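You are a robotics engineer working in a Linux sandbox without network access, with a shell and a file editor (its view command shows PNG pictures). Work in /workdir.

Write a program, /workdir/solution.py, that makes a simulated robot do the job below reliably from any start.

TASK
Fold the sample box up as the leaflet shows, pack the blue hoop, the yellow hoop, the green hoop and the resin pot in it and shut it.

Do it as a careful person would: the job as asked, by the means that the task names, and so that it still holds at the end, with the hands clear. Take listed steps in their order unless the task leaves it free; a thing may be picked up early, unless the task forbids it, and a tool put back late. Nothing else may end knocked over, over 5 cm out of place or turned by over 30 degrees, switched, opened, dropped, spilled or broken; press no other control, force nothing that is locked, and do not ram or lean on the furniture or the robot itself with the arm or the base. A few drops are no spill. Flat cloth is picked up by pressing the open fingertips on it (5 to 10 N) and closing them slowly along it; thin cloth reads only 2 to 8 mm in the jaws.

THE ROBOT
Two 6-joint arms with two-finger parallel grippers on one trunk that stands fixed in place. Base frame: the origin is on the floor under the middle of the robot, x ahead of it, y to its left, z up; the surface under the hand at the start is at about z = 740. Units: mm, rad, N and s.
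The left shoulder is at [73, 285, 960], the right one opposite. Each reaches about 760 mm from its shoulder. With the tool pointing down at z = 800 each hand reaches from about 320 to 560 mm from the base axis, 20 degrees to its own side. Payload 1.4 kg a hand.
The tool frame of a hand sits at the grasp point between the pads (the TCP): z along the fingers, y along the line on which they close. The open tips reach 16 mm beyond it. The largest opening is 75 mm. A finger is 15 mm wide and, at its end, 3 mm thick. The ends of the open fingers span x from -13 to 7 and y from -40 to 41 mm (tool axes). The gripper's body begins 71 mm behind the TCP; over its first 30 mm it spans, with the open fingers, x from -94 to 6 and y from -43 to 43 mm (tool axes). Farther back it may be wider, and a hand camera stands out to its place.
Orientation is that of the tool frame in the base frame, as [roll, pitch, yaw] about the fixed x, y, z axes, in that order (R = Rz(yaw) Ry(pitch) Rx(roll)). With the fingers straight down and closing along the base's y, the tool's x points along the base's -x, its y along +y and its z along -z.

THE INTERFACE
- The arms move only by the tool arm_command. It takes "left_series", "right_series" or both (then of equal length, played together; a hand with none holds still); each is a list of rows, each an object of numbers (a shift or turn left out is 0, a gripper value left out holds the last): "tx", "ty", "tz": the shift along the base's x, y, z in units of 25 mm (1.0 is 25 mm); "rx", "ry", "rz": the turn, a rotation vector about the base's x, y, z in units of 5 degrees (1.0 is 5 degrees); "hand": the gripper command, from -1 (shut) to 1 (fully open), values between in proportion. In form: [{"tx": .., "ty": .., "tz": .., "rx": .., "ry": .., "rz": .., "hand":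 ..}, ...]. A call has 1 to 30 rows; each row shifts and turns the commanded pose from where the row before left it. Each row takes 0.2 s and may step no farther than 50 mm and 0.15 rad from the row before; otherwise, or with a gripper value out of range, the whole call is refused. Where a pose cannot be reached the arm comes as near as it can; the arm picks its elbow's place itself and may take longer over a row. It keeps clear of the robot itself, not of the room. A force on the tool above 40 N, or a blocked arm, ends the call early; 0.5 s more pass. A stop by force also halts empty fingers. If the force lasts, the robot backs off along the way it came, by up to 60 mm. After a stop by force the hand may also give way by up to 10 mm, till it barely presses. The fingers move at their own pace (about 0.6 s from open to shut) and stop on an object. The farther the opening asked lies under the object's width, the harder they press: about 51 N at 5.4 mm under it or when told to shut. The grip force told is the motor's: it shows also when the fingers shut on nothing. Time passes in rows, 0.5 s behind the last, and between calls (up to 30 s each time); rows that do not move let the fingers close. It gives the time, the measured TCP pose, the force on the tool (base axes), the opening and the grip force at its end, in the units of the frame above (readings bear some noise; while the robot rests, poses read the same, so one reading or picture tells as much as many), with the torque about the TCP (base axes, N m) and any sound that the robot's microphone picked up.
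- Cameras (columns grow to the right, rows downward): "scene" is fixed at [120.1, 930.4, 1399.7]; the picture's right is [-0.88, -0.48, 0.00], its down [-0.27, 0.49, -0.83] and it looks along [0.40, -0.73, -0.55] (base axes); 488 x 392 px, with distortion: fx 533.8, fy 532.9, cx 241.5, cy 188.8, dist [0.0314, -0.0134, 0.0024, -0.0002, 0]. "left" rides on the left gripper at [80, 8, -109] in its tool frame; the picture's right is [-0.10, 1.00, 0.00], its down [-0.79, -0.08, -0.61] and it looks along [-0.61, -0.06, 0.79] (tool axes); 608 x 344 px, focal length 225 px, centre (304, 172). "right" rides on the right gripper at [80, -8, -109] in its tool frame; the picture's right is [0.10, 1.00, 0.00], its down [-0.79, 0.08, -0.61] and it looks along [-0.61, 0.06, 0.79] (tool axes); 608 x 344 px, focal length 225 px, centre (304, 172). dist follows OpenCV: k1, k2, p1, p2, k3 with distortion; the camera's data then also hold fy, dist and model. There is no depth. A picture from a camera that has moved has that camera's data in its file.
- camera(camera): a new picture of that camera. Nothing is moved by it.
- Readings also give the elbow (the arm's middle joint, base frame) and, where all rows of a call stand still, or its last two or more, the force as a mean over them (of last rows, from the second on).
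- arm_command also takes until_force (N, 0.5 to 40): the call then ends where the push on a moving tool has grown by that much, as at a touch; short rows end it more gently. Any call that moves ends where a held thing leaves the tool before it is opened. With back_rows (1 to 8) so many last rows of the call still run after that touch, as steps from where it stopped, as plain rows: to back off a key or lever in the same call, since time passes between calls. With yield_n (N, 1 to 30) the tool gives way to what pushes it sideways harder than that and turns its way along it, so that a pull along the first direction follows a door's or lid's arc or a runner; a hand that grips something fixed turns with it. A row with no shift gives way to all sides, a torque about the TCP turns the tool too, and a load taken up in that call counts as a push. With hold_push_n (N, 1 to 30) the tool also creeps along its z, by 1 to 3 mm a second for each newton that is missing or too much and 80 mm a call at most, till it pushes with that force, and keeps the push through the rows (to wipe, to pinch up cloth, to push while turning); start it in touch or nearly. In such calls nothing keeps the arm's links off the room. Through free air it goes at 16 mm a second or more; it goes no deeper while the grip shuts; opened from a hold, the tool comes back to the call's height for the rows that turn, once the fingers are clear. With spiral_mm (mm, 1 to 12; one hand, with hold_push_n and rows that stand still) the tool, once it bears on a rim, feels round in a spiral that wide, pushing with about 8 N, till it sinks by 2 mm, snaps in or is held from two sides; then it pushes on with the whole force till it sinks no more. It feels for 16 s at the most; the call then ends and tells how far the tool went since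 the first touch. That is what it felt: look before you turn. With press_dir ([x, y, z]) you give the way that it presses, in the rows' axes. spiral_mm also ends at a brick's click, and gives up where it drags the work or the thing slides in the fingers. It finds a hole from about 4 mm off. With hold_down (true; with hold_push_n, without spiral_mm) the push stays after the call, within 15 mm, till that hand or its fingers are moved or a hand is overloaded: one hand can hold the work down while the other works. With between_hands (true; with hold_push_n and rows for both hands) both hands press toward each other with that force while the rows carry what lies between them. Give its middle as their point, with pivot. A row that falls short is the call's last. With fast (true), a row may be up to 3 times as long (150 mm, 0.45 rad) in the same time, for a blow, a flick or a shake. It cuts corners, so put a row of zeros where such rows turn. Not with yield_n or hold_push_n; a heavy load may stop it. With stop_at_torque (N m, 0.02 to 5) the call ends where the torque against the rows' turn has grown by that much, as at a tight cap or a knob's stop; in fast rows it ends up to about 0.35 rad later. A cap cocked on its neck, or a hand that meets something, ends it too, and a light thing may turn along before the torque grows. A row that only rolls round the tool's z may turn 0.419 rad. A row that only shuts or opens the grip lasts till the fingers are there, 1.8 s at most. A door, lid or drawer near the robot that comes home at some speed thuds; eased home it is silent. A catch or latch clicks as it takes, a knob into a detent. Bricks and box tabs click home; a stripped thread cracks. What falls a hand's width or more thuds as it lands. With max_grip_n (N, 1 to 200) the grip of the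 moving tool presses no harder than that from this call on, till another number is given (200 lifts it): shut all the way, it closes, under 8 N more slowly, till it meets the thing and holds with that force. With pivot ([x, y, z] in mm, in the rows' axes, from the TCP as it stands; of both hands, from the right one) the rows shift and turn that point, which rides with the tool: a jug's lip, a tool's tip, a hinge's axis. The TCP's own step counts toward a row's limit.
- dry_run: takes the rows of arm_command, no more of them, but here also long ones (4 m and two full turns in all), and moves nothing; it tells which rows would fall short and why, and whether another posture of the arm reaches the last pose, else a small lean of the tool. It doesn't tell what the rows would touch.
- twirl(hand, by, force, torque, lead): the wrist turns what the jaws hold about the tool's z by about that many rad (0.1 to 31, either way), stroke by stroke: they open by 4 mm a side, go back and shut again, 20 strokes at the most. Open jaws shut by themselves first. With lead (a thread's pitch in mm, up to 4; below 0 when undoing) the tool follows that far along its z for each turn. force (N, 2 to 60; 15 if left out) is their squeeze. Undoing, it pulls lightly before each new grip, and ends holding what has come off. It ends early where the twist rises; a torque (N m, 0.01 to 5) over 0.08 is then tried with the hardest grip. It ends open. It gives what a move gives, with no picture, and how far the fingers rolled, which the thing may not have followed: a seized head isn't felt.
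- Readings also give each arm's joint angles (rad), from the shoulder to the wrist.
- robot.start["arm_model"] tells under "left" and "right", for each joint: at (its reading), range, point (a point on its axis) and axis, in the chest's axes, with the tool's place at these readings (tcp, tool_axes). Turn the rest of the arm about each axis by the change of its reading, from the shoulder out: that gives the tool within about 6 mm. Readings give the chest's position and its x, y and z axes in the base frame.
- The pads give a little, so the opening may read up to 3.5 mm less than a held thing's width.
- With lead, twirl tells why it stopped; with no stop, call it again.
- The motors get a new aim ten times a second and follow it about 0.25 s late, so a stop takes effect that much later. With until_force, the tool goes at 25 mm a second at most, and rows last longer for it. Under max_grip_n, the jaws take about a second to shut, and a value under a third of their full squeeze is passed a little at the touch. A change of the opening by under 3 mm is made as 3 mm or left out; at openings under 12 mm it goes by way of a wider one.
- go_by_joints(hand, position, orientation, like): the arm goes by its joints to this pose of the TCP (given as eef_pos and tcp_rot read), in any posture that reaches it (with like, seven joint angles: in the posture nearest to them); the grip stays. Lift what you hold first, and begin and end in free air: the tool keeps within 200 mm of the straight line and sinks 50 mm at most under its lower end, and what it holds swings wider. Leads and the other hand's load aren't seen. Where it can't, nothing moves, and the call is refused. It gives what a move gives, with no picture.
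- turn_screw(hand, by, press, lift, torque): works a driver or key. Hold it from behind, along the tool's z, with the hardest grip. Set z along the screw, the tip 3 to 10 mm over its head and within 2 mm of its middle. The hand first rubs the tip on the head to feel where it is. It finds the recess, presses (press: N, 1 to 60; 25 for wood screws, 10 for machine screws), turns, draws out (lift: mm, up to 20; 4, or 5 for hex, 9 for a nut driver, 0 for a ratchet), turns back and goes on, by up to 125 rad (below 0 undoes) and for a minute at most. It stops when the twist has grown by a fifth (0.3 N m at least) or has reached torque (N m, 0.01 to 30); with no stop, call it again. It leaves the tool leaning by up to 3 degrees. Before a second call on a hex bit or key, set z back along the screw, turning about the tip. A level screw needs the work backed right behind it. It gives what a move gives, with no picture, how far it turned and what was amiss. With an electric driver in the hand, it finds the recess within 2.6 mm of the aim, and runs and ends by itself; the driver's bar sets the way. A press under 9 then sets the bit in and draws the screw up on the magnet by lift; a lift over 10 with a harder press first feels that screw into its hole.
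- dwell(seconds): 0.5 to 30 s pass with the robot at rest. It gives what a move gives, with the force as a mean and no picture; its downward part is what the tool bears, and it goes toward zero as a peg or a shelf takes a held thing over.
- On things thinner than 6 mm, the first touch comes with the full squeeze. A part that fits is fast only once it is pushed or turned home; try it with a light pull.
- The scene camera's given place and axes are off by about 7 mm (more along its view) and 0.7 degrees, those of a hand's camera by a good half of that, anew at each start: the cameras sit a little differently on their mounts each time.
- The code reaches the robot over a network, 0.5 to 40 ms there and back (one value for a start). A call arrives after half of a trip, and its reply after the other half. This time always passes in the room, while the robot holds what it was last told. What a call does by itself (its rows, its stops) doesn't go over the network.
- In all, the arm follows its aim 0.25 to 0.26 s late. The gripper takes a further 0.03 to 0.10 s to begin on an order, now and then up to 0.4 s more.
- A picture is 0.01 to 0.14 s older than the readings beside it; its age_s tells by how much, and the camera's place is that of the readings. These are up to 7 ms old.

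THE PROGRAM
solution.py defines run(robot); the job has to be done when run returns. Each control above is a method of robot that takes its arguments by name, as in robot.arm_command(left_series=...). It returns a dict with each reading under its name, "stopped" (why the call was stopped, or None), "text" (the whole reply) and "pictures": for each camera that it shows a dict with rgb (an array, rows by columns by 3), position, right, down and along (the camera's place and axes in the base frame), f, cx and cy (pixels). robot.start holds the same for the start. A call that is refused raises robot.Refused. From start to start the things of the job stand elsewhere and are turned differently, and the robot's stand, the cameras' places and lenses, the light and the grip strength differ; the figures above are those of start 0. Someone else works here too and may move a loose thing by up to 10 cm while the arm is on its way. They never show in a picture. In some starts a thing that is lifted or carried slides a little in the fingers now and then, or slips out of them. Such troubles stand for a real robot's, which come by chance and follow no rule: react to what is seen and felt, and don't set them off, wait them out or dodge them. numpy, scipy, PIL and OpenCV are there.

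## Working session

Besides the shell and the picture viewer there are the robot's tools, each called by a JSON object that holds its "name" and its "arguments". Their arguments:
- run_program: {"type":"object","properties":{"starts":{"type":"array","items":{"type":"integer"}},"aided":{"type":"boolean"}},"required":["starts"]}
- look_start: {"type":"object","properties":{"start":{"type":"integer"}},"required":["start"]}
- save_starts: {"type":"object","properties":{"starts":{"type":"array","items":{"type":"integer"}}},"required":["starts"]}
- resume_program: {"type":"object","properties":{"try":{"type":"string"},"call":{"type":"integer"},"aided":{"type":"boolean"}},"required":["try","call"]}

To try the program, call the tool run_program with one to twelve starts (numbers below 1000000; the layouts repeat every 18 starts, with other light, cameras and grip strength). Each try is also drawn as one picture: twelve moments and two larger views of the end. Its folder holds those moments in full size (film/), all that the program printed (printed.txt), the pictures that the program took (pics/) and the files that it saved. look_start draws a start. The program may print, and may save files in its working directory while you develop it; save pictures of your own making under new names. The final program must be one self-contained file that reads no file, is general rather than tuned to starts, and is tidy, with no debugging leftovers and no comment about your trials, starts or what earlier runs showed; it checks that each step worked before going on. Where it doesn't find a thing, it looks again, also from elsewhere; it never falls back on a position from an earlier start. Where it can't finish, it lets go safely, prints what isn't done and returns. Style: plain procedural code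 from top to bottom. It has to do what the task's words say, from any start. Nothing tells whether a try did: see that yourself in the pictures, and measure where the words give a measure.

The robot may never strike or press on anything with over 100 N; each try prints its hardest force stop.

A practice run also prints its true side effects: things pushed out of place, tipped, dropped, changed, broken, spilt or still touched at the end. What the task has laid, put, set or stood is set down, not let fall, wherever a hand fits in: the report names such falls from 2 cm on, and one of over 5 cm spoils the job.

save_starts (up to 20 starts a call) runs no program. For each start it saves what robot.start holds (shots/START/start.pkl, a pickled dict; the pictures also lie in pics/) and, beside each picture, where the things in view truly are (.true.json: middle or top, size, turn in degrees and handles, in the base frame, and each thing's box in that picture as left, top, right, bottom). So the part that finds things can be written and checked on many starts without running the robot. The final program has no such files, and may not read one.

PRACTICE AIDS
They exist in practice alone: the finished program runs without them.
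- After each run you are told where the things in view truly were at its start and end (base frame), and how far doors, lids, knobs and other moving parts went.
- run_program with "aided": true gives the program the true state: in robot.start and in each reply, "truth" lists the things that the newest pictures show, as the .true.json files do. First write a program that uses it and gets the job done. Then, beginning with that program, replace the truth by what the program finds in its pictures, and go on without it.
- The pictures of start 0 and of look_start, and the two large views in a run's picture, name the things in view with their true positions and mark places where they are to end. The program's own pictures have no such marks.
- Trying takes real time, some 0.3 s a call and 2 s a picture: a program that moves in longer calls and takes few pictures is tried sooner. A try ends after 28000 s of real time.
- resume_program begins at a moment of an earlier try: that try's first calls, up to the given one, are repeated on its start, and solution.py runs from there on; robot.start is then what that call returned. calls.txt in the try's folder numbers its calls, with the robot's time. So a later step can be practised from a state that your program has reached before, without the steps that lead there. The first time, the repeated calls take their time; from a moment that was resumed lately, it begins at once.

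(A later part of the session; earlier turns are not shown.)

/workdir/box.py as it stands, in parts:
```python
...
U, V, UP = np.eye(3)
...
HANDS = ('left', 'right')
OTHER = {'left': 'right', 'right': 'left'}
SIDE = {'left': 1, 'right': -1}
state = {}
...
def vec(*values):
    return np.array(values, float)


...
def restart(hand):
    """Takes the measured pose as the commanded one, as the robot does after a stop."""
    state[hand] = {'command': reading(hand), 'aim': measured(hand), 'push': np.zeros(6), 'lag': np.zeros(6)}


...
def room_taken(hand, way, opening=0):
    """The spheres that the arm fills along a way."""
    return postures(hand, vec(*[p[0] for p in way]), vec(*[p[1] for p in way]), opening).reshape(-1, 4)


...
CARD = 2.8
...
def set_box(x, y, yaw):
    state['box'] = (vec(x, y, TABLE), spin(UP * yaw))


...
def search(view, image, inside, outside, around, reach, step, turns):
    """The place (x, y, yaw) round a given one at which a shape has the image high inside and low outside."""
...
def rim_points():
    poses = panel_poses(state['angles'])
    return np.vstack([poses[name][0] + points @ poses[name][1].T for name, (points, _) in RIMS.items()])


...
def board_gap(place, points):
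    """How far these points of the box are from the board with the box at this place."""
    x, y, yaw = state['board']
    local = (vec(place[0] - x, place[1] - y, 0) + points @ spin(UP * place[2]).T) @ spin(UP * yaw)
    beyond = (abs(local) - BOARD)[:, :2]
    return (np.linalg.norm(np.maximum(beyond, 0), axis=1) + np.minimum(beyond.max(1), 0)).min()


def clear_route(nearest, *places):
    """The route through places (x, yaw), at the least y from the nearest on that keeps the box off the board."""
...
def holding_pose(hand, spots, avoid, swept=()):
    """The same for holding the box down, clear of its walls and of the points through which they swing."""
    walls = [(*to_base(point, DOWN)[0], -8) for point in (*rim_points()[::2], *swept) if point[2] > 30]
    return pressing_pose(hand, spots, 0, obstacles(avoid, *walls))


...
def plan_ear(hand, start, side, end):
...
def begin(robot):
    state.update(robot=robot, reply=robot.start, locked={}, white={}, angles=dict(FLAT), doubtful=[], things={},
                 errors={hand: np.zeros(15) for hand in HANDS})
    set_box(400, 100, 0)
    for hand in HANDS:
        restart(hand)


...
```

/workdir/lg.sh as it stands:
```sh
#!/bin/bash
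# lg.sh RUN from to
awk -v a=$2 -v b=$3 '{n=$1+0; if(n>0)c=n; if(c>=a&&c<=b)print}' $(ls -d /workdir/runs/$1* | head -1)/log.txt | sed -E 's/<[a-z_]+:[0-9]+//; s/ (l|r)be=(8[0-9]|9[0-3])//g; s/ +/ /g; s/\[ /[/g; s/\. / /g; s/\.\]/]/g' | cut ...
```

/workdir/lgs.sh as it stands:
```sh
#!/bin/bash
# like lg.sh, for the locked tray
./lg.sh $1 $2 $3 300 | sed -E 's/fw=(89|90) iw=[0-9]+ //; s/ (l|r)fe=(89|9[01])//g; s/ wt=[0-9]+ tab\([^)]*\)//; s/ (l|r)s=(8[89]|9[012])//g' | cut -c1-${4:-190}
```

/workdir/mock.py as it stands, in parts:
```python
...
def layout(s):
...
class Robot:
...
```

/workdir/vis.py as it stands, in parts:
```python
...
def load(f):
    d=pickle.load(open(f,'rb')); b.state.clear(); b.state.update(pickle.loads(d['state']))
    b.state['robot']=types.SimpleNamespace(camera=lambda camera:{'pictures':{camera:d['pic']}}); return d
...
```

```bash
cd /workdir; ./lgs.sh 096_start3 678 722 170 | grep -v -E 'CHOOSE|rise:|make_up' | cut -c1-170; echo; ./lgs.sh 096_start4 667 709 170 | grep -v -E 'CHOOSE|rise:|make_up' | grep -E 'lift_lid|close_lid|LOOK|tuck_flap|get_beh' | cut -c1-170
```

```text
678 SPOT pack:1556 0.38 blue [-5.8 44.2] e[13.8 -1.1] yellow [-8.4 -48.6] e[15.7 -0.1] green [33.7 29.8] e[13.7 -0.1] resin [41 -41] e[14.2 -2.1]
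SAVED pack call 678 16:12 1188s [375.8 29.4 92.2] lw=96 lf=44 rw=91 wt=84
679 1190s travel:358 L 8 [289.1 17.1 90 ] e [1.6 2.9 -2.9] F [-1 0 1] o30.2 g0 | lw=96 lf=44 rw=91 
680 1195s travel:358 R 20 [-10 -8 90] e [-4.4 -0.4 -0.4] F [1 -2 0] o0.0 g41 | lw=96 lf=44 rw=91 
681 1196s touch:382 R 6 [-10 -8 11.9] e [0.7 1.3 2.1] F [0 0 2] o0.0 g40 | lw=96 lf=44 rw=91 
682 1198s touch:383 R 5 [-10 -8 -2.1] e [3.1 0.4 9.7] F [-2 2 0] o0.0 g41 | lw=96 lf=44 rw=91 
683 1199s press:1156 R 4 [-10 -8 7.6] e [-2.6 1.8 -7.6] F [-2 3 12] o0.0 g42 | lw=96 lf=44 rw=91 
684 LOOK l observe:905 True 111 0.98 [371.6 34.8 91.8] err [-3.4 4.1 -0.1] wt=90/84 iw=90/96
685 1201s lift_lid:1633 L 7 [257.5 0 14.7] e [1 1.1 1 ] F [-0 -0 1] o30.2 g0 r [-2 3 12] | lw=96 lf=44 rw=91 
686 1204s grip:220 L 1 [257.5 0 14.7] e [-0.4 -0.9 1.6] F [-1 2 2] o2.9 g8 r [-2 2 13] | lw=96 lf=46 rw=91 
687 1209s lift_lid:1635 L 24 [231.5 0 96.7] e [0.6 1.7 -1.8] F [1 2 1] o2.9 g9 r [-1 -0 12] | lw=96 l=2 lf=52 rw=91 
688 1211s lift_lid:1637 L 5 [243 17.1 142.2] e [-2 -3.1 2.1] F [-1 1 -1] o29.9 g0 r [-1 1 12] | bw=18 lw=96 l=2 lf=52 rw=91 
689 1212s travel:358 L 5 [283.4 -0 130 ] e [2.3 -5 -3.4] F [-1 1 0] o0.0 g46 r [-0 1 11] | bw=18 lw=96 l=2 lf=52 rw=91 
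690 1214s get_behind_lid:1615 L 5 [263.4 -0 17.4] e [-3.2 4.4 1.9] F [1 -1 0] o0.0 g46 r [-1 1 12] | bw=18 lw=96 lf=52 rw=91 
691 1220s lift_lid:1639 L 30 [49.4 -0 145 ] e [0.5 0 0.2] F [-0 -1 1] o0.0 g46 r [-1 -0 12] | bw=90 lw=96 l=9 lf=52 rw=91 
692 1224s lift_lid:1639 L 18 [238.1 -0 105.3] e [-0.8 -1 3 ] F [1 1 0] o0.0 g46 r [-0 0 12] | bw=90 lw=96 lf=52 rw=91 
693 1227s let_go:390 R 10 [-17.8 -10.1 90 ] e [-0.3 -2.5 -2.4] F [1 -0 -1] o0.0 g40 | bw=90 lw=96 lf=52 rw=91 
694 1228s travel:358 L 5 [297.3 62.4 190 ] e [-1.7 -2.9 -0.4] F [0 -1 0] o0.0 g46 | bw=90 lw=96 lf=52 rw=91 
695 1232s travel:358 R 15 [-52.8 -5.7 235.6] e [1.4 -1.5 1.2] F [-1 -0 -1] o74.5 g0 | bw=90 lw=96 lf=52 rw=91 
696 LOOK r observe:905 True 129 0.99 [375.2 30.9 92.6] err [1.2 0.2 -0.3] wt=90/83 iw=90/96 bw=32/90 l=7/0 lf=47/52
697 1236s travel:358 R 14 [-56 -0 90] e [0.9 2.1 -0.5] F [1 -0 1] o0.0 g42 | bw=90 lw=96 lf=52 rw=91 
698 1237s travel:358 L 5 [238.1 -0 145.3] e [2.3 0.1 0.1] F [-1 0 0] o0.0 g46 | bw=90 lw=96 lf=52 rw=91 
699 1238s get_behind_lid:1615 L 2 [218.1 -0 105.3] e [0.4 4.2 3.2] F [1 -0 -0] o0.0 g46 | bw=90 lw=96 lf=52 rw=91 
700 1239s travel:358 R 1 [-56 -0 90] e [-0.7 0.6 -2.1] F [1 -2 0] o0.0 g42 | bw=90 lw=96 lf=52 rw=91 
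701 1240s touch:382 R 3 [-56 -0 57] e [-0.3 0.6 1.5] F [0 1 0] o0.0 g41 | bw=90 lw=96 lf=52 rw=91 
702 1242s touch:383 R 5 [-56 -0 43] e [0.4 0.8 2.9] F [-0 0 1] o0.0 g42 | bw=90 lw=96 lf=52 rw=91 
703 1243s press:1156 R 4 [-56 -0 43] e [0.6 1 -0.3] F [-2 2 16] o0.0 g42 | bw=90 lw=96 lf=52 rw=91 
704 1248s close_lid:1672 L 26 [6.4 0 95.8] e [14.8 0.2 -5.3] F [6 2 2] o0.0 g46 r [-2 -1 2] | bw=25 lw=96 l=20 lf=52 rw=91 
705 1252s tuck_flap:1646 R 17 [-96.9 -0 125.5] e [0.1 -1 2.4] F [0 -1 -1] o28.7 g0 | bw=32 lw=96 l=6 lf=52 rw=91 
706 1254s tuck_flap:1649 L 2 [3.5 0 86.4] e [1.8 -5.4 -2.2] F [2 1 0] o0.0 g46 | bw=33 lw=96 l=5 lf=52 rw=91 
707 1255s tuck_flap:1650 R 4 [-56.9 -0 125.5] e [-0.6 -1.9 1.5] F [-1 2 0] o28.7 g0 | bw=33 lw=96 l=5 lf=52 rw=91 
708 1256s tuck_flap:1651 R 5 [-56.3 0 99.4] e [0.7 -0.1 0.3] F [-0 1 1] o28.7 g0 | bw=33 lw=96 l=5 lf=52 rw=91 
709 1258s tuck_flap:1653 L 7 [84.2 0 42 ] e [-1.5 0.5 -0.7] F [0 -1 1] o0.0 g46 r [0 -0 1] | bw=33 lw=96 l=5 lf=52 rw=91 
710 1260s tuck_flap:1654 L 4 [70.2 0 42 ] e [-1.6 -3.7 -1.4] F [0 2 1] o0.0 g46 r [-0 1 1] | bw=33 lw=96 l=5 lf=52 rw=91 
711 1261s tuck_flap:1657 L 5 [70.2 0 42 ] e [-4.9 -5.1 -0.4] F [0 -1 0] o0.0 g46 R 5 [-39.5 0 89.5] e [2.4 -2.3 0.2] F [-1 3 0] o28.7 g0 | bw=33 lw=96 l=5 lf=52 rw=91 
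712 1262s tuck_flap:1657 L 4 [70.2 0 42 ] e [-5.9 -5.5 -0.3] F [-0 -1 -0] o0.0 g46 R 4 [-45.4 -0 61.8] e [0.5 0 1.8] F [0 1 1] o28.7 g0 | bw=32 lw=96 l=5 lf=52 rw=91 
713 1264s tuck_flap:1658 L 4 [84.2 0 42 ] e [-2.2 -0.7 -0.8] F [-0 -2 -1] o0.0 g46 R 4 [-45.4 -0 61.8] e [-0.7 -2.2 -0.8] F [-1 2 1] o28.7 g0 | bw=31 lw=96 l=5 lf=52 rw=9
714 1266s tuck_flap:1659 L 6 [0.2 0 86.6] e [4.7 -1.7 -1.7] F [2 1 1] o0.0 g46 | bw=30 lw=96 l=6 lf=54 rw=91 
715 1267s tuck_flap:1660 L 4 [-4 0 67.1] e [2.9 -4 -1.8] F [1 0 2] o0.0 g46 | bw=29 lw=96 l=4 lf=57 rw=91 
716 1269s tuck_flap:1661 R 8 [-94.9 0 111.3] e [0.2 0.3 -1.9] F [0 -0 -1] o28.7 g0 | bw=29 lw=96 l=4 lf=56 rw=91 
717 1271s tuck_flap:1662 L 5 [-6 -0 50.6] e [1.4 -3 -1.6] F [1 1 1] o0.0 g46 | bw=27 lw=96 l=4 lf=55 rw=91 
718 1275s close_lid:1674 L 18 [164.5 -0 136.4] e [-0.4 -1.8 -1.2] F [0 0 -0] o0.0 g46 | bw=27 lw=96 l=4 lf=52 rw=91 
719 1276s travel:358 L 5 [131.9 -16.7 161.9] e [-0.4 -4 -2.4] F [-0 2 1] o75.1 g0 | bw=27 lw=96 l=4 lf=52 rw=91 
720 LOOK l close_lid:1676 False 26 0.12 [375.2 30.9 92.6] err [-15.4 245.2 -0.3] wt=90/84 iw=90/95 bw=90/27 l=90/4 lf=47/52/83
721 1280s travel:358 L 8 [302.2 61.7 190 ] e [-1.2 1.8 -0.9] F [-0 -2 0] o75.1 g0 | bw=27 lw=96 l=4 lf=52 rw=91 
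722 1283s travel:358 R 14 [-52.8 -5.7 235.6] e [1.7 0.6 -0 ] F [-1 -1 -1] o75.1 g0 | bw=27 lw=96 l=4 lf=52 rw=91 

673 LOOK l observe:905 True 109 0.92 [360.1 -15.3 90.5] err [-5 6.2 -0.1] wt=90/83 iw=90/96
674 1211s lift_lid:1633 L 7 [256 0 15.9] e [-0.5 0.3 0.4] F [0 1 1] o30.0 g0 r [-3 3 17] | lw=95 lf=54 rw=93 
676 1218s lift_lid:1635 L 24 [235.6 0 86.4] e [-0.7 -0.7 0.7] F [0 -0 0] o2.6 g10 r [-2 1 14] | lw=95 l=2 lf=55 rw=93 
677 1220s lift_lid:1637 L 4 [246 8.7 134.5] e [-1.5 -3.4 0.4] F [0 0 -1] o29.6 g0 r [-1 -0 14] | lw=95 l=2 lf=54 rw=93 
679 1222s get_behind_lid:1615 L 5 [263.4 0 17.4] e [-1 1.2 3.1] F [0 0 1] o0.0 g38 r [-1 1 15] | lw=95 lf=54 rw=93 
680 1229s lift_lid:1639 L 30 [49.4 -0 145 ] e [2 0.3 -1.6] F [-0 -1 -1] o0.0 g39 r [-2 0 16] | bw=90 lw=95 l=9 lf=54 rw=93 
681 1233s lift_lid:1639 L 18 [238.1 -0 105.3] e [-1.1 2.6 -0.6] F [0 1 0] o0.0 g38 r [-1 1 15] | bw=90 lw=95 lf=54 rw=93 
685 LOOK r observe:905 True 144 0.94 [357.1 -21.4 91.1] err [-6.9 0 0.4] wt=90/83 iw=90/96 bw=40/38 l=4/0
688 1246s get_behind_lid:1615 L 2 [218.1 -0 105.3] e [-1.4 4.1 0.8] F [0 -0 -1] o0.0 g38 | bw=38 lw=95 lf=54 rw=93 
693 1257s close_lid:1672 L 26 [6.4 -0 95.8] e [-1.7 -2.4 1.9] F [2 3 2] o0.0 g39 r [0 -1 15] | bw=90 lw=95 l=54 lf=54 rw=93 
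694 1260s tuck_flap:1646 R 16 [-96.9 -0 125.5] e [0.9 -1.1 0.3] F [0 -0 -2] o28.9 g0 | bw=90 lw=95 l=54 lf=54 rw=93 
695 1261s tuck_flap:1649 L 2 [3.5 -0 86.4] e [-2.8 -3.6 1.4] F [1 1 0] o0.0 g39 | bw=90 lw=95 l=61 lf=54 rw=93 
696 1263s tuck_flap:1650 R 4 [-56.9 0 125.5] e [-0.1 -1.5 1.3] F [-1 1 0] o28.9 g0 | bw=90 lw=95 l=61 lf=54 rw=93 
697 1264s tuck_flap:1651 R 5 [-56.3 -0 99.4] e [-0 0.4 -1.3] F [-0 1 2] o28.9 g0 | bw=90 lw=95 l=66 lf=61 rw=93 
698 1266s tuck_flap:1653 L 7 [84.2 -0 42 ] e [0.9 0.2 -0.6] F [1 0 0] o0.0 g38 r [-0 0 1] | bw=90 lw=95 l=66 lf=61 rw=93 
699 1268s tuck_flap:1654 L 4 [70.2 0 42 ] e [2.1 -4.1 -0.6] F [3 1 1] o0.0 g39 r [-0 0 3] | bw=90 lw=95 l=66 lf=62 rw=93 
700 1269s tuck_flap:1657 L 5 [70.2 0 42 ] e [1.6 -4.3 -0.7] F [6 0 2] o0.0 g39 R 5 [-39.5 -0 89.5] e [-1.7 1.5 -2.9] F [-4 0 2] o29.2 g1 | bw=90 lw=95 l=65 lf=104 rw=93 
701 1270s tuck_flap:1657 L 4 [70.2 0 42 ] e [1.8 -4.2 -0.9] F [3 -1 1] o0.0 g38 R 4 [-45.4 -0 61.8] e [-1.3 1.2 -2.1] F [-2 0 2] o29.2 g2 | bw=90 lw=95 l=79 lf=99 rw=93 
702 1272s tuck_flap:1658 L 4 [84.2 -0 42 ] e [0.3 -3.3 -1.2] F [-1 -3 -0] o0.0 g39 R 4 [-45.4 -0 61.8] e [-1.1 -0.3 -1.5] F [-0 0 2] o28.9 g0 | bw=86 lw=95 l=82 lf=92 rw=
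703 1274s tuck_flap:1659 L 6 [0.2 -0 86.6] e [-0.1 -2.8 -0.7] F [1 2 -0] o0.0 g39 | bw=86 lw=95 l=82 lf=92 rw=93 
704 1275s tuck_flap:1660 L 4 [-4 -0 67.1] e [1.3 -2.9 -0.6] F [1 1 2] o0.0 g39 | bw=86 lw=95 l=82 lf=92 rw=93 
705 1277s tuck_flap:1661 R 8 [-94.9 0 111.3] e [0.2 -0.3 -0.8] F [-0 -0 -1] o28.9 g0 | bw=86 lw=95 l=83 lf=92 rw=93 
706 1279s tuck_flap:1662 L 5 [-6 -0 50.6] e [0.6 -2.5 0.5] F [3 1 2] o0.0 g39 | bw=87 lw=95 l=93 lf=87 rw=93 
707 1283s close_lid:1674 L 18 [164.5 -0 136.4] e [-1.4 -1.3 -1 ] F [-1 -1 0] o0.0 g38 | bw=87 lw=95 l=94 lf=86 rw=93 
709 LOOK l close_lid:1676 True 329 1.00 [358.9 -17.5 90.4] err [-6.2 0.9 -0.3] wt=90/83 iw=90/96 bw=88/87 l=88/94 lf=56/86
```

```bash
cd /workdir; cat > ears.py <<'EOF'
import re,sys,glob
for d in sorted(glob.glob(f'runs/{sys.argv[1]}_start*')):
    last={}; out=[]
    for l in open(d+'/log.txt'):
        if l.startswith('SAVED'): out.append('|'+l.split()[1][:6]); continue
        m=re.match(r'(\d+) \d+s (\S+)',l)
        if not m: continue
        f=m[2].split('<')[-1].split(':')[0][:7]
        for k in sys.argv[2:]:
            v=re.search(r' '+k+r'=(-?\d+)',l)
            if v:
                v=int(v[1])
                if v>68 and v<101 and abs(v-last.get(k,0))>=3: out.append(f'{m[1]}{f}:{k}={v}')
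                if abs(v-last.get(k,0))>=3: last[k]=v
    print(d[5:],*out)
EOF
python ears.py 096 lbe rbe | sed -E 's/\|find_b//g; s/\|raise_ \|bring_//; s/[0-9]+(fold_ea|release|sweep_e):/:/g' | cut -c1-420
```

```text
096_start0    |set_si :lbe=81 :lbe=87 :rbe=81 :rbe=89 |fold_e 343press:rbe=82 344hold_bo:rbe=79 401seat_ta:rbe=76 833hold_bo:rbe=72
096_start1    |set_si :lbe=81 :lbe=87 :rbe=81 :rbe=89 |fold_e |roll_f |bring_ |square |raise_ |pack 700close_l:lbe=90 |shut_l
096_start10    |set_si :lbe=80 :lbe=89 :rbe=81 :rbe=88 |fold_e |roll_f |bring_ |square |raise_ |pack |shut_l
096_start11    |set_si :lbe=81 :lbe=90 :rbe=81 :rbe=88 |fold_e |roll_f |bring_ |square |raise_ |pack 673shut_li:rbe=85
096_start13    |set_si :lbe=81 :lbe=87 :rbe=88 |fold_e 556hold_bo:rbe=83 589roll_fr:rbe=79 745hold_bo:rbe=74
096_start14    |set_si :lbe=80 :lbe=89 :rbe=80 :rbe=88 |fold_e |roll_f |bring_ |square |raise_ |pack |shut_l
096_start2  
096_start3    |set_si :lbe=82 :lbe=87 :rbe=88 |fold_e |roll_f |bring_ |square |raise_ |pack 704shut_li:rbe=84 716close_l:lbe=84
096_start4    |set_si :lbe=81 :lbe=87 :rbe=81 :rbe=89 |fold_e |roll_f |bring_ |square |raise_ |pack 694close_l:lbe=90 |shut_l
096_start7    |set_si :lbe=81 :lbe=88 :rbe=80 :rbe=88 |fold_e 369press:rbe=82 370hold_bo:rbe=78 |roll_f |bring_ |square |raise_ |pack 732shut_li:rbe=89
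096_start8    |set_si :lbe=81 :lbe=87
096_start9    |set_si :lbe=80 :lbe=88 :rbe=69 :rbe=90 |fold_e |roll_f |bring_ |square |raise_ |pack |shut_l
```

```bash
cd /workdir; ./lg.sh 096_start7 719 752 300 | sed -E 's/fw=(89|90) iw=[0-9]+ //; s/ (l|r)fe=(89|9[01])//g; s/ wt=[0-9]+ tab\([^)]*\)//; s/ (l|r)s=(8[89]|9[012])//g' | grep -v -E 'CHOOSE|rise:|make_up' | cut -c1-180; grep -B3 -A3 'SAVED bring_lid' runs/096_start7/log.txt | cut -c1-200
```

```text
719 SPOT pack:1556 0.38 blue [-9 45.5] e[-0.5 2.4] yellow [-12.9 -52.7] e[2.8 5.7] green [34.9 31.2] e[-0.6 3.8] resin [34 -37] e[-0.5 4.1]
SAVED pack call 719 16:15 1261s [367.7 17.9 91.9] lw=92 lf=52 rbe=78 rw=94 wt=85
720 1263s travel:358 L 7 [283.6 17.1 90 ] e [2.5 6.5 -2.2] F [-1 -0 1] o30.0 g0 | lw=92 lf=52 rbe=78 rw=94 
721 1269s travel:358 R 25 [-10 8 90] e [-1.5 3.1 -1.6] F [1 -1 -0] o0.0 g43 | lw=92 lf=52 rbe=78 rw=94 
722 1271s touch:382 R 6 [-10 8 13.2] e [-0.1 0.6 -0.3] F [-0 -0 0] o0.0 g43 | lw=92 lf=52 rbe=78 rw=94 
723 1272s touch:383 R 5 [-10 8 -0.8] e [3.7 -1.6 4.3] F [-0 1 0] o0.0 g43 | lw=92 lf=52 rbe=78 rw=94 
724 1274s press:1156 R 4 [-10 8 3.5] e [-0.7 -0.3 -4.3] F [-2 1 14] o0.0 g42 | lw=92 lf=52 rbe=78 rw=94 
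725 LOOK l observe:905 True 125 1.00 [363.4 23.8 91 ] err [-3.4 3 0.2] wt=90/85 iw=90/94
726 1276s lift_lid:1633 L 7 [256 -0 16] e [0.5 1.2 -0.7] F [0 1 1] o30.0 g0 r [-1 2 16] | lw=92 lf=52 rbe=78 rw=94 
727 1278s grip:220 L 1 [256 -0 16] e [-1.2 -1.4 0.5] F [-1 2 2] o2.7 g12 r [-2 2 15] | lw=92 lf=52 rbe=78 rw=94 
728 1283s lift_lid:1635 L 24 [229.5 0 97.1] e [-1.1 1.8 0.5] F [0 1 -1] o2.7 g13 r [-1 0 13] | bw=10 lw=92 l=22 lf=50 rbe=78 rw=94 
729 1285s lift_lid:1637 L 4 [236.1 17.1 143.6] e [-1.1 -2.5 0.8] F [0 -0 -2] o29.6 g0 r [0 2 14] | bw=6 lw=92 l=22 lf=50 rw=94 
730 1287s travel:358 L 6 [283.4 -0 130 ] e [2.3 -3.9 -0.5] F [-1 2 -0] o0.0 g43 r [-2 2 15] | bw=6 lw=92 l=22 lf=50 rw=94 
731 1288s get_behind_lid:1615 L 5 [263.4 0 17.4] e [-2.3 1.5 2.3] F [0 -1 0] o0.0 g42 r [-1 1 15] | bw=6 lw=92 l=22 lf=50 rw=94 
732 1295s lift_lid:1639 L 30 [49.4 -0 145 ] e [-0.2 -0.5 -0 ] F [-1 -2 1] o0.0 g42 r [-2 1 13] | bw=6 lw=92 l=90 lf=66 rw=94 
733 1299s lift_lid:1639 L 18 [238.1 -0 105.3] e [-0.3 1.2 1 ] F [-0 2 0] o0.0 g43 r [-1 2 15] | bw=4 lw=92 l=90 lf=52 rw=94 
734 1302s let_go:390 R 10 [-15 4.7 90 ] e [3.6 -3.5 0.7] F [-0 -1 -0] o0.0 g42 | bw=4 lw=92 l=40 lf=52 rw=94 
735 1303s travel:358 L 5 [307.3 57.9 190 ] e [-1.8 -0.7 0.1] F [-1 -1 1] o0.0 g42 | bw=4 lw=92 l=40 lf=52 rw=94 
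736 1306s travel:358 R 12 [-52.8 -5.7 235.6] e [-1.9 -3 -1.1] F [-1 2 -0] o75.0 g0 | bw=4 lw=92 l=40 lf=52 rw=94 
737 LOOK r observe:905 True 136 0.96 [368 21.1 92.6] err [2.3 -1.6 0.7] wt=90/85 iw=90/94 bw=-1/4 l=6/40/88
738 1309s travel:358 L 7 [283.1 17.1 90 ] e [2.5 4.6 -1.3] F [-1 1 0] o30.0 g0 | bw=4 lw=92 l=40 lf=52 rw=94 
739 1312s travel:358 R 12 [5 8 90] e [-2.7 3.4 -1.4] F [-1 0 1] o0.0 g42 | bw=4 lw=92 l=40 lf=52 rw=94 
740 1313s touch:382 R 6 [5 8 12.1] e [-1.3 -0.6 -0.3] F [-1 0 1] o0.0 g42 | bw=4 lw=92 l=40 lf=52 rw=94 
741 1315s touch:383 R 5 [5 8 -1.9] e [0.7 -1.4 3.7] F [-1 1 1] o0.0 g42 | bw=4 lw=92 l=40 lf=52 rw=94 
742 1316s press:1156 R 4 [5 8 1.9] e [-1.1 -0.3 -4.3] F [-4 0 21] o0.0 g42 | bw=4 lw=92 l=40 lf=52 rw=94 
743 LOOK l observe:905 False 13 0.04 [368 21.1 92.6] err [1.3 -2.7 0.7] wt=90/85 iw=90/94 bw=-1/4 l=6/40/88
745 1321s travel:358 R 11 [-347.7 83.6 190 ] e [0.6 -2.7 -0.4] F [-1 -1 1] o0.0 g43 | bw=4 lw=92 l=40 lf=52 rw=94 
746 1324s travel:358 L 14 [37.4 -17.1 185.7] e [0.9 -1.9 1.5] F [1 3 -1] o75.0 g0 | bw=6 lw=92 l=40 lf=52 rw=94 
747 LOOK l observe:909 False 109 0.56 [368 21.1 92.6] err [4.9 22.4 -0.3] wt=90/85 iw=90/94 bw=-1/6 l=6/40/88
748 1326s travel:358 L 5 [92.5 -5.5 255.6] e [-0.8 -0.2 0.2] F [-0 -2 1] o75.0 g0 | bw=6 lw=92 l=40 lf=52 rw=94 
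749 LOOK l observe:909 True 142 0.67 [367.7 -4.5 92.6] err [4.6 -3.2 -0.2] wt=90/85 iw=90/94 l=13/40/88 rw=86/94
750 1332s lift_lid:1633 L 21 [255.8 -0 16.1] e [5.9 8.3 7.7] F [3 1 3] o74.9 g0 | bw=4 lw=92 l=12 lf=46 rw=94 stopped in row 21 (left hand): the force on the tool passed its limit 
ERR 750 hand: way}, **options) File "solution.py", line 290, in drive raise RuntimeError(f'the arm was held up ({stop or "out of reach"})') RuntimeError: the arm was held up (stopp
751 1333s grip:220 L 1 [261.7 8.3 23.8] e [0.9 0.1 0.6] F [0 -1 -1] o75.0 g0 | bw=4 lw=92 l=12 lf=46 rw=94 
752 1334s draw_back:401 L 6 [279.1 18.7 81.6] e [0.8 0.4 2 ] F [0 -0 -1] o75.0 g0 | bw=4 lw=92 l=23 lf=45 rw=94 
421 778s carry:1109<slide_box:1121 R 3 [-34.5  90.7  79. ] e [-0.4  1.5 -0.8] F [ 1.  0. -1.] o36.5 g0 | fw=89 iw=94 lbe=87 lfe=90 lw=1 ls=89 rbe=78 rfe=90 rs=90 wt=85 tab(-61.5,0.7) 
422 780s travel:358<view_from_above:900 R 9 [ 39.4  22.9 185.6] e [-1.5  0.1 -0.6] F [-2.  1. -0.] o75.0 g0 | fw=89 iw=94 lbe=87 lfe=90 lw=1 ls=89 rbe=78 rfe=90 rs=90 wt=85 tab(-61.5,0.7) 
423 LOOK r observe:905<carry:1112 True 208 1.00 [369.2  25.   89.7] err [3.5 0.2 0.9] wt=90/85 iw=90/94 rbe=87/78
SAVED bring_lid_within_reach call 423 16:04 780s [369.2  25.   89.7] 
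SAVED square_back_ears call 423 16:04 780s [369.2  25.   89.7] 
CHOOSE fold:1035<raise_wings_and_flap:1054 0 left (-1, 15, 0)
424 785s travel:358<park:377 R 22 [-355.3   67.6  190. ] e [-0.7 -1.1  0.4] F [-1. -1. -1.] o75.0 g0 | fw=89 iw=94 lbe=87 lfe=90 lw=1 ls=89 rbe=78 rfe=90 rs=90 wt=85 tab(-61.5,0.7) 
```

```bash
cd /workdir; cat vis.py | head -40; python vis.py 096_start7 737 747 749
```

```text
"""vis.py RUN look... -> v/a.png overlay of the fitted outline"""
import sys,glob,pickle,types,cv2,numpy as np
import box as b
np.set_printoptions(precision=1,suppress=True,linewidth=200)
def load(f):
    d=pickle.load(open(f,'rb')); b.state.clear(); b.state.update(pickle.loads(d['state']))
    b.state['robot']=types.SimpleNamespace(camera=lambda camera:{'pictures':{camera:d['pic']}}); return d
def overlay(d,z=1.5):
    fits=[]; f0=b.fit_box
    def spy(*a): r=f0(*a); fits.append(r); return r
    b.fit_box=spy; b.state['doubtful']=list(d['names']); ok=b.look(d['hand']); b.fit_box=f0
    v=b.prepare(d['hand'],d['pic']); pose,ang,sup=fits[-1]
    im=cv2.resize((255*(d['pic']['rgb'][...,::-1]/255)**.75).astype('u1'),None,fx=z,fy=z,interpolation=cv2.INTER_CUBIC)
    P=b.outline(v,pose,ang)[0]
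    for p in b.project(v,pose,P): cv2.circle(im,tuple(int(x) for x in np.clip((p+.5)*z-.5,-999,9999).round()),1,(0,0,255),-1)
    print(ok,np.array(sup),b.box_pose()-d['pose'],*[f"{n}={a:.0f}/{d['angles'].get(n,0):.0f}" for n,a in b.state['angles'].items() if abs(a)>1])
    return im[:int(290*z)][::-1,::-1]
if __name__=='__main__':
    run=sorted(glob.glob(f'runs/{sys.argv[1]}*'))[0]; ims=[overlay(load(f'{run}/look{int(n):03d}.pkl'),1.5 if len(sys.argv)<5 else 1) for n in sys.argv[2:]]
    c=1 if len(ims)<3 else 2
    while len(ims)%c: ims.append(ims[0]*0)
    cv2.imwrite('v/a.png',np.vstack([np.hstack(ims[r:r+c]) for r in range(0,len(ims),c)]))
True [136.   1.] [ 2.3 -1.6  0.7] front wall=90/89 wall top=90/85 inner wall=90/94 back wall=-1/4 lid=6/40 lid flap=55/52 left side=90/89 left front ear=90/90 left back ear=88/88 left lid wing=92/92 right side=90/89 right front ear=90/90 right back ear=81/88 right lid wing=94/94
False [109.    0.6] [ 4.9 22.4 -0.3] front wall=90/89 wall top=90/85 inner wall=90/94 back wall=-1/6 lid=6/40 lid flap=55/52 left side=90/89 left front ear=90/90 left back ear=88/88 left lid wing=92/92 right side=90/89 right front ear=90/90 right back ear=81/88 right lid wing=94/94
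True [142.    0.7] [ 4.6 -3.2 -0.2] front wall=90/89 wall top=90/85 inner wall=90/94 back wall=8/6 lid=13/40 lid flap=55/52 left side=90/89 left front ear=90/90 left back ear=88/88 left lid wing=92/92 right side=90/89 right front ear=90/90 right back ear=81/88 right lid wing=86/94
```

View /workdir/v/a.png

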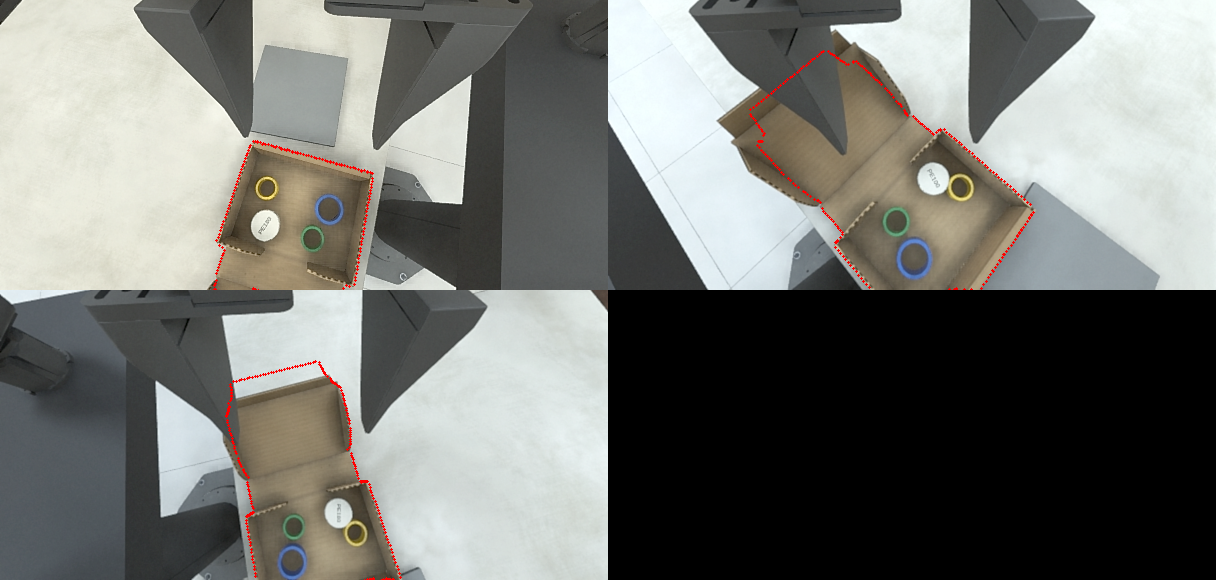

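```bash
cd /workdir; cat > ps.py <<'EOF'
"""per fold pass: true angle sequence and box drift"""
import re,sys,glob,pickle,numpy as np
for d in sorted(glob.glob(f'runs/{sys.argv[1]}_start*')):
    out=[];cur=None;last=None
    for l in open(d+'/log.txt'):
        m=re.match(r'CHOOSE fold:\d+<(\w+):\d+ (\d+) (\w)\w+ \((.*)\)',l)
        if m: out.append(f'| {m[3].upper()}{m[2]}({m[4].replace(" ","")})'); last=None
        m=re.match(r'(\d+) LOOK \w observe:\d+<fold:',l)
        if m:
            k=pickle.load(open(f'{d}/look{int(m[1]):03d}.pkl','rb'))
            if k['pose'] is None: continue
            if last is not None and k['names']:
                n=k['names'][0]; a=k['angles'].get(n,0)+(k['angles'].get('inner wall',0) if n=='wall top' else 0)
                mv=np.linalg.norm(k['pose'][:2]-last[:2])
                out.append(f'{a:.0f}'+(f'>{mv:.0f}' if mv>9 else ''))
            last=k['pose']
    print(d[14:],' '.join(out)[:400])
EOF
python ps.py 096; python ps.py 095
```

```text
0 | R2(1,20,0) 14 33 67 | R0(-1,15,0) 20 34 66 | R4(1,25,0) 11 17 20>15 31
1 | L0(1,15,0) 13 29>12 66 | L0(-1,15,0) 5 15 30>11 66 | R6(1,30,0) 9 14 19>14 22>12 29>15 | L0(-1,15,0) 17 37 82 95 | L0(1,15,0) 1 9 27>11 34 78>9 | L2(1,10,0) 17 33 55
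10 | L0(1,15,0) 19 30 65 | L0(-1,15,0) 10 21>14 26>13 60>12 | R4(1,25,0) 3 10 16 27 | L0(-1,15,0) 11 21>14 34 78 94 | L0(1,15,0) 14 20>16 31 39>24 78 91 | L0(1,15,0) 20 33 55
11 | L5(1,10,0) 13 22>12 29>12 63 | L0(-1,15,0) 10 16>20 22>23 27>18 60>11 | R4(1,25,0) 6 13 20 24>12 | L0(-1,15,0) 14 23>14 32 68 92 | L0(1,15,0) 16 34 78 92 | L0(1,15,0) 14 34 54
13 | L0(1,15,0) 17 32 62>15 | L0(-1,15,0) 17 26>18 34 63>14 | R6(1,30,0) 15 20 25>12 | R5(1,25,0) 32 43 59>14 | R6(1,30,0) 106 106 102 102
14 | L0(1,15,0) 19 30>10 62 | L2(-1,20,0) 16 30>11 62 | R4(1,25,0) 10 17 20 25 | L0(-1,15,0) 12 19>11 31 40>25 80 96 | L0(1,15,0) 18 28>10 34 78 90 96 | L0(1,15,0) 20 34 54
2 | L2(1,10,0) 7 13 21>15 36>22 62 | L4(-1,5,0) 0 0 0 0 0 0 0 0 | L4(-1,5,0) 0 0 0 0 0 0 0 0 | L4(-1,5,0) 0 0 0 0 0 0 0 0
3 | L0(1,15,0) 17 33 64 | L0(-1,15,0) 18 24>9 29 64 | R8(1,35,0) 4 11>11 16 16 18 19 28 | L3(-1,20,0) 25 36 84 96 | L0(1,15,0) 14 22>14 34 76 91 | L0(1,15,0) 20 34 44
4 | L0(1,15,0) 18 28>12 62 | L0(-1,15,0) 10 8 13 25>16 30>10 64>13 | R4(1,25,0) 13 22 24>12 | L0(-1,15,0) 13 26>12 40>23 83 95 | L0(1,15,0) 8 26>9 32 80 93 | L0(1,15,0) 22 32 54
7 | L0(1,15,0) 17 28>9 63 | L0(-1,15,0) 11 25>11 33>16 64 | R4(1,25,0) 7>9 13 16>11 23>10 28 | L0(-1,15,0) 10 29 40>26 78>10 92 | L0(1,15,0) 12 20>15 26 25 36>9 79 94 | L0(1,15,0) 17 33 52
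8 | L0(1,15,0) 14 24>11 32 65 | L0(-1,15,0) 13 29 44 67
9 | L0(1,15,0) 20 30 65 | L0(-1,15,0) 12 29 51>12 | L0(-1,15,0) 68 | R6(1,30,0) 15 21>13 25>19 29>13 | L0(-1,15,0) 24 83 95 | L0(1,15,0) 8 19 31 36 78 92 | L0(1,15,0) 20 34 43
16 | L0(1,15,0) 13 31 64 | L2(-1,20,0) 19 34>11 65>14 | R4(1,25,0) 18 30 | L8(-1,35,0) 22 33 79 | L0(1,15,0) 14 28>10 73 90 96 | L0(1,15,0) 19 27 49
3 
6 | L12(1,-15,0) 7 9>9 15>13 23>24 33>15 62>14 | L12(-1,-15,0) 0 11 24>16 28>20 64 | R6(1,30,0) 0 14 15 24 | L0(1,15,0) 6 14 20>13 29 37>18 76 | L0(1,15,0) 13 24>13 26 31 78 90 | L0(1,15,0) 19 26 52
8 | L0(1,15,0) 13 28>9 43 66 | L0(-1,15,0) 19 34 66
```

```bash
cd /workdir; ./lg.sh 096_start8 240 249 420 | cut -c1-420; cat mock.py
```

```text
240 450s let_go:390 R 10 [85.7 -24.6 75 ] e [4.9 2.6 4.5] F [1 1 -1] o0.0 g40 | lfe=88 ls=84 rbe=-37 rfe=-37 rs=84 
241 451s rise:364 R 2 [85.7 -24.6 110 ] e [-0.7 1.3 1.8] F [1 -0 -1] o0.0 g40 | lfe=88 ls=84 rbe=-37 rfe=-37 rs=84 
242 454s travel:358 R 15 [-61.7 -488.4 190 ] e [-0.8 -0.7 2.4] F [0 0 1] o0.0 g39 | lfe=88 ls=84 rbe=-37 rfe=-37 rs=84 
243 457s travel:358 L 10 [-32.3 47.8 145.7] e [4.5 1.9 -0.7] F [-2 -1 0] o74.9 g0 | lfe=88 ls=84 rbe=-37 rfe=-37 rs=84 
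244 LOOK l observe:905 True 238 0.98 [416.4 147.7 -6.7] err [-1.9 0.4 0.1] lfe=86/88
CHOOSE plan_ear:1267<<lambda>:1311 6 left (np.float64(-38.44142114451011), 1, 10, 90)
CHOOSE plan_ear:1271<<lambda>:1311 8 left (1, 25)
CHOOSE plan_ear:1267<<lambda>:1311 1068 right (np.float64(-25.44142114451011), 1, 30, 90)
CHOOSE plan_ear:1271<<lambda>:1311 10 right (1, 30)
245 461s travel:358 L 15 [94 -108.9 75 ] e [0.2 2.1 0.8] F [-4 1 -1] o49.9 g0 | lfe=88 ls=84 rbe=-37 rfe=-37 rs=84 
246 464s travel:358 R 19 [-93 50 75] e [192.1 -275.9 34.5] F [-2 -1 0] o0.0 g40 | lfe=88 ls=84 rbe=-37 rfe=-37 rs=84 right hand out of reach, approached as far as the arm can: row 10 (row 10: the arm would meet the other arm; short by 22.0 mm and 0.052 rad) 
247 465s travel:358 R 9 [-93 50 75] e [193.3 -275.4 34.9] F [0 -2 -0] o0.0 g39 | lfe=88 ls=84 rbe=-37 rfe=-37 rs=84 right hand out of reach, approached as far as the arm can: row 1 (row 1: the arm would meet the other arm; short by 49.0 mm and 0.087 rad) 
248 466s travel:358 R 8 [-93 50 75] e [193.3 -275.4 34.9] F [-2 -1 0] o0.0 g39 | lfe=88 ls=84 rbe=-37 rfe=-37 rs=84 right hand out of reach, approached as far as the arm can: row 1 (row 1: the arm would meet the other arm; short by 49.0 mm and 0.087 rad) 
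ERR 248 File "solution.py", line 358, in travel go(hand, way, step=45, turn=8, settle=True, **options) File "solution.py", line 311, in go drive({hand: way}, **options) File "solution.py", line 290, in drive raise RuntimeError(f'the arm was held up ({stop or "out of reach"})') RuntimeError: the arm was held up (out of reach) 
249 468s travel:358 R 10 [-59.6 -488 190 ] e [5.1 3 -0.3] F [1 -0 1] o0.0 g40 | lfe=88 ls=84 rbe=-37 rfe=-37 rs=84 
"""kinematic mock: reports reach margins and arm-arm gaps for every layout"""
import sys,json,glob,inspect,time,numpy as np,box as b
from box import *
np.set_printoptions(precision=0,suppress=True,linewidth=200)
def layout(s):
    d={}
    for f in glob.glob(f'shots/{s}/**/*.true.json',recursive=True):
        t=json.load(open(f)); t=t if isinstance(t,list) else t.get('things',t); d.update({x['name']:x for x in t})
    th={n:np.array(d[n]['centre'][:2]) for n in THINGS if n in d}
    if 'sample board' in d: bd=np.r_[d['sample board']['centre'][:2],d['sample board']['yaw']]
    else:
        n=list(th)[0]; yaw=d[n]['yaw']; off={'blue hoop':(-40,-42),'yellow hoop':(40,-42),'green hoop':(-40,42),'resin pot':(40,42)}
        bd=np.r_[th[n]-spin(UP*yaw)[:2,:2]@off[n],yaw]
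    off={'blue hoop':(-40,-42),'yellow hoop':(40,-42),'green hoop':(-40,42),'resin pot':(40,42)}
    th={n:th.get(n,bd[:2]+spin(UP*bd[2])[:2,:2]@off[n]) for n in THINGS}
    return np.r_[d['sample box']['centre'][:2],d['sample box']['yaw']+90],bd,th
W={}
def who():
    fs=[f.function for f in inspect.stack(0) if f.filename.endswith('box.py') and f.function not in('command','drive','go','grip')]
    return '<'.join(fs[:3])
class Robot:
    class Refused(Exception): pass
    def __init__(s):
        s.cmd={'left':(vec(274,14,953),DOWN),'right':(vec(298,-259,982),DOWN)}; s.o={h:75. for h in HANDS}; s.t=0; s.n=0; s.start=s.reply(s.cmd)
    def reply(s,poses,text='',stopped=None):
        r=dict(text=text,stopped=stopped,clock=s.t)
        for h in HANDS:
            r[h+'_eef_pos']=poses[h][0]; r[h+'_tcp_rot']=Rotation.from_matrix(poses[h][1]).as_euler('xyz'); r[h+'_opening']=s.o[h]; r[h+'_wrist_force']=vec(0,0,40)
        return r
    def spheres(s,h,P,R):
        e=state['errors'][h]; state['errors'][h]=0*e; o,f=state['box']; z=postures(h,(P+R@TIP-o)@f,f.T@R,s.o[h]); state['errors'][h]=e; return z
    def arm_command(s,until_force=None,max_grip_n=None,**k):
        w=who(); s.n+=1; seq={}
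        for h in HANDS:
            p,R=s.cmd[h]; P=[];Q=[]
            for r in k.get(h+'_series',[{}]):
                p=p+25*vec(*[r.get(x,0) for x in('tx','ty','tz')]); R=spin(5*vec(*[r.get(x,0) for x in('rx','ry','rz')]))@R; P.append(p);Q.append(R)
                if 'hand' in r:
                    s.o[h]=(r['hand']+1)*37.5
                    if s.o[h]<1 and 'pick_up' in w: s.o[h]=31
                    if s.o[h]==25 and 'compass' in w: s.o[h]=W['o']
            s.cmd[h]=(p,R); seq[h]=(np.array(P),np.array(Q))
        s.t+=.5+.2*max(len(v[0]) for v in seq.values())
        S={h:s.spheres(h,*seq[h]) for h in HANDS}; A,B=S['left'][:,-20:],S['right'][:,-20:]
        gap=(np.linalg.norm(A[:,:,None,:3]-B[:,None,:,:3],axis=-1)-A[:,:,None,3]-B[:,None,:,3]).min()
        A,B=S['left'],S['right']; g2=(np.linalg.norm(A[:,:,None,:3]-B[:,None,:,:3],axis=-1)-A[:,:,None,3]-B[:,None,:,3]).min()
        rec=W['rec'].setdefault(W['step']+':'+w,[9,99,99,99]); rec[1]=min(rec[1],gap); rec[3]=min(rec[3],g2)
        for h in HANDS:
            if h+'_series' in k:
                q=inverse(h,*seq[h]); rec[0]=min(rec[0],np.minimum(np.minimum(q-LOW,HIGH-q).min(),(q[:,2]-BEND).min()/2-.05))
                x,_,z,r=S[h].transpose(2,0,1); rec[2]=min(rec[2],(np.hypot(np.maximum(0,x-158),np.maximum(0,z-852))-r).min())
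        poses={}
        for h in HANDS:
            tip,ax=state[h]['aim']; up=UP*6*bool(until_force and h+'_series' in k); poses[h]=forward(h,joints_for(h,tip+up,ax))
            if up[2]: s.cmd[h]=poses[h]
        return s.reply(poses,'heard: click' if 'seat_tabs' in w else '','as was asked' if until_force else None)
    def dwell(s,seconds): return state['reply']
def look(h):
    if 'back wall' in state['doubtful'] and state['angles']['lid']>80: pass
    for n in state['doubtful']:
        if state['angles'][n]>30 and n=='wall top': state['angles'][n]=28
    state['doubtful']=[]; return True
b.look=look
_cp=b.compass_pass
def cp(hand,name,stance,inset,arc):
    W['o']=arc[0,2]; _cp(hand,name,stance,inset,arc)
    d=-state['box'][1]@PANELS[name][2]*W['rnd'].uniform(0,8)*W['noise']; set_box(*(box_pose()+np.r_[d[:2],W['rnd'].normal()*W['noise']]))
_carry=b.carry
def carry2(stops):
    _carry(stops); set_box(*(box_pose()+W['rnd'].uniform(-1,1,3)*(10,10,3)*W['noise']))
b.carry=carry2
b.compass_pass=cp
def spot(around,reach):
    for n,p in W['things'].items(): state['things'][n]=to_box(vec(*p,TABLE),DOWN)[0]
    return list(THINGS)
b.spot_things=spot
_sd=b.set_down
def sd(tip,axes):
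    _sd(tip,axes); n=[n for n in THINGS if not is_packed(n)][0]; W['things'][n]=to_base(tip,DOWN)[0][:2]
b.set_down=sd
_ch=b.cheapest
def run1(s,seed=0,quiet=False):
    pose,bd,th=layout(s); R=Robot(); begin(R); rnd=np.random.default_rng(s+100*seed)
    if seed:
        for h in HANDS: state['errors'][h][:9]=rnd.normal(size=9)*(1.2,1.2,1.2,2.5,2,2,3,3,3)
    W.update(rnd=rnd,noise=float(seed>0)); set_box(*(pose+rnd.normal(size=3)*(6,6,1)*W['noise'])); state['board']=bd+rnd.normal(size=3)*(7,7,2)*W['noise']; state['first x']=pose[0]; W.update(things=th,rec={}); out=[]; t0=time.time()
    for h in HANDS: restart(h)
    for f in list(STEPS)[2:]:
        W['step']=f.__name__[:12]
        try: f()
        except RuntimeError as e: out.append(f'FAIL {f.__name__} {e}'); break
        if 'bring' in f.__name__ or 'roll' in f.__name__: out.append(str(box_pose()))
    print(s,pose,*out,f'{R.t:.0f}s {R.n} calls cpu {time.time()-t0:.0f}')
    bad=[(k,v) for k,v in W['rec'].items() if v[0]<.01 or v[1]<LIM or v[2]<3 or v[3]<0]
    for k,v in bad[:7]: print(f'     {k[:70]} joint {v[0]:.2f} arms {v[1]:.0f}/{v[3]:.0f} body {v[2]:.0f}')
LIM=15
if __name__=='__main__':
    for s in sys.argv[2:]: run1(int(s),int(sys.argv[1]))
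```

```bash
cd /workdir; nproc; cat > t14.py <<'EOF'
import sys,time,numpy as np,box as b,mock
from box import *
from multiprocessing import Pool
def one(a):
    x,y,yaw=a; R=mock.Robot(); begin(R); set_box(x,y,yaw)
    for h in HANDS: restart(h)
    state['angles'].update({'left side':84,'right side':84,**{f'{s} {e} ear':-38 for s in SIDE for e in('front','back')}})
    out=[]
    for (side, sign), (end, way) in itertools.product(SIDE.items(), (('back', 1), ('front', -1))):
        spots = [vec(-way * u, -sign * v, CARD) for u in (0, 35, 93) for v in (-15, 20, 50)]
        ch=[]
        for hand in HANDS:
            cost,poses,det=plan_ear(hand,-38,sign,way)
            poses = [(poses[0][0] * (1, 1, 0) + UP * 75, poses[0][1]), *poses]
            if cost<500:
                more,hold=holding_pose(OTHER[hand],spots,room_taken(hand,poses,56)); ch.append((cost+more,hand[0],cost))
        c=min(ch,default=(9999,'-',0)); out.append(f'{c[1]}{c[2]:3.0f}+{c[0]-c[2]:<3.0f}')
        state['angles'][f'{side} {end} ear']=88
    return f'{a} '+' '.join(out)
if __name__=='__main__':
    A=[(x,y,yaw) for y in (70,150) for yaw in (-20,-8,5) for x in (350,375,400,415)]
    with Pool(4) as p: print('\n'.join(p.map(one,A)))
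EOF
time python t14.py; python - <<'EOF'
import mock,numpy as np
from box import *
for s in range(18):
    pose,bd,th=mock.layout(s); begin(mock.Robot()); set_box(*pose); state['board']=bd
    P=rim_points(); side=P[(abs(P[:,0])<50)&(P[:,1]<-130)]
    state['angles'].update({'left side':62,'right side':62}); st=clear_route(70,(max(400,pose[0]-65),-8))
    print(s,pose,bd,'gap all %.0f side %.0f'%(board_gap(pose,P),board_gap(pose,side)),st[-1])
EOF
```

```text
2
(350, 70, -20) l  1+15  l 10+5   r  1+19  r 64+23 
(375, 70, -20) l  2+7   l  5+0   r  1+14  r 41+28 
(400, 70, -20) l  6+3   l  1+0   r  1+14  r 37+32 
(415, 70, -20) l  6+3   l  1+0   r  2+14  r 35+40 
(350, 70, -8) l  1+12  l 13+5   r  1+22  r 32+16 
(375, 70, -8) l  1+3   l 10+5   r  2+15  r 31+19 
(400, 70, -8) l  2+3   l  8+3   r  4+14  r 29+24 
(415, 70, -8) l  2+3   l  5+6   r  8+14  r 25+25 
(350, 70, 5) l  1+7   l 20+7   r  2+29  r 26+16 
(375, 70, 5) l  1+3   l 19+10  r  4+15  r 24+16 
(400, 70, 5) l  1+3   l 19+16  r  9+14  r 19+15 
(415, 70, 5) l  1+3   l 16+12  r 12+14  r 15+12 
(350, 150, -20) l  1+15  l 10+5   r  2+19  r 91+29 
(375, 150, -20) l  1+7   l  5+3   r  4+14  r102+31 
(400, 150, -20) l  2+3   l  1+6   r 10+14  r 80+29 
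(415, 150, -20) l  5+10  l  1+11  r 24+14  r 72+32 
(350, 150, -8) l  1+12  l 13+7   r  6+22  r 34+14 
(375, 150, -8) l  1+3   l 10+15  r 12+15  r 31+16 
(400, 150, -8) l  1+3   l  8+15  r 24+14  r 31+20 
(415, 150, -8) l  2+3   l  5+20  r 57+14  r 28+22 
(350, 150, 5) l  1+7   l 14+15  r 12+29  r 26+14 
(375, 150, 5) l  1+3   l 13+21  r 22+15  r 25+17 
(400, 150, 5) l  1+3   l 13+26  l 17+70  r 22+14 
(415, 150, 5) l  1+3   l 10+26  l 19+65  r 19+12 
0 [375.  17.  10.] [ 381. -246.  169.] gap all 19 side 29 [400.  70.  -8.]
1 [420. 187.  -6.] [ 510. -149. -114.] gap all 87 side 90 [400. 100.  -8.]
2 [311. 146.  -2.] [ 272. -108.   -1.] gap all 34 side 34 [400. 100.  -8.]
3 [456. 174.  13.] [ 477. -133.  -64.] gap all 72 side 72 [400. 125.  -8.]
4 [332.  39.  -5.] [ 398. -266.  150.] gap all 52 side 53 [400.  70.  -8.]
5 [360. 105. -37.] [ 393. -204. -128.] gap all 24 side 82 [400.  70.  -8.]
6 [258. 192.   4.] [ 343. -105.   95.] gap all 87 side 87 [400. 115.  -8.]
7 [411. 194.  15.] [ 423. -158. -172.] gap all 121 side 125 [400.  80.  -8.]
8 [473. 239.   0.] [ 537. -150.   17.] gap all 152 side 163 [408. 125.  -8.]
9 [417. 118.  -6.] [ 477. -153.   12.] gap all 35 side 49 [400. 110.  -8.]
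10 [343. 108.  -3.] [ 340. -183.   99.] gap all 61 side 65 [400.  70.  -8.]
11 [323.  63.  14.] [ 292. -243. -160.] gap all 62 side 62 [400.  70.  -8.]
12 [316. 181.  13.] [ 327. -152.   30.] gap all 87 side 87 [400.  85.  -8.]
13 [451. 137.   7.] [ 397. -114.  -68.] gap all 8 side 8 [400. 130.  -8.]
14 [459.  78.  -2.] [ 393. -197.  -43.] gap all 26 side 29 [400.  70.  -8.]
15 [352.  97.   7.] [ 337. -176. -142.] gap all 20 side 20 [400.  70.  -8.]
16 [495. 138.   9.] [ 493. -180. -116.] gap all 65 side 71 [430.  70.  -8.]
17 [396.  63.  12.] [ 400. -258.  -38.] gap all 64 side 64 [400.  70.  -8.]
real	0m28.261s
user	0m54.765s
sys	0m0.770s
```

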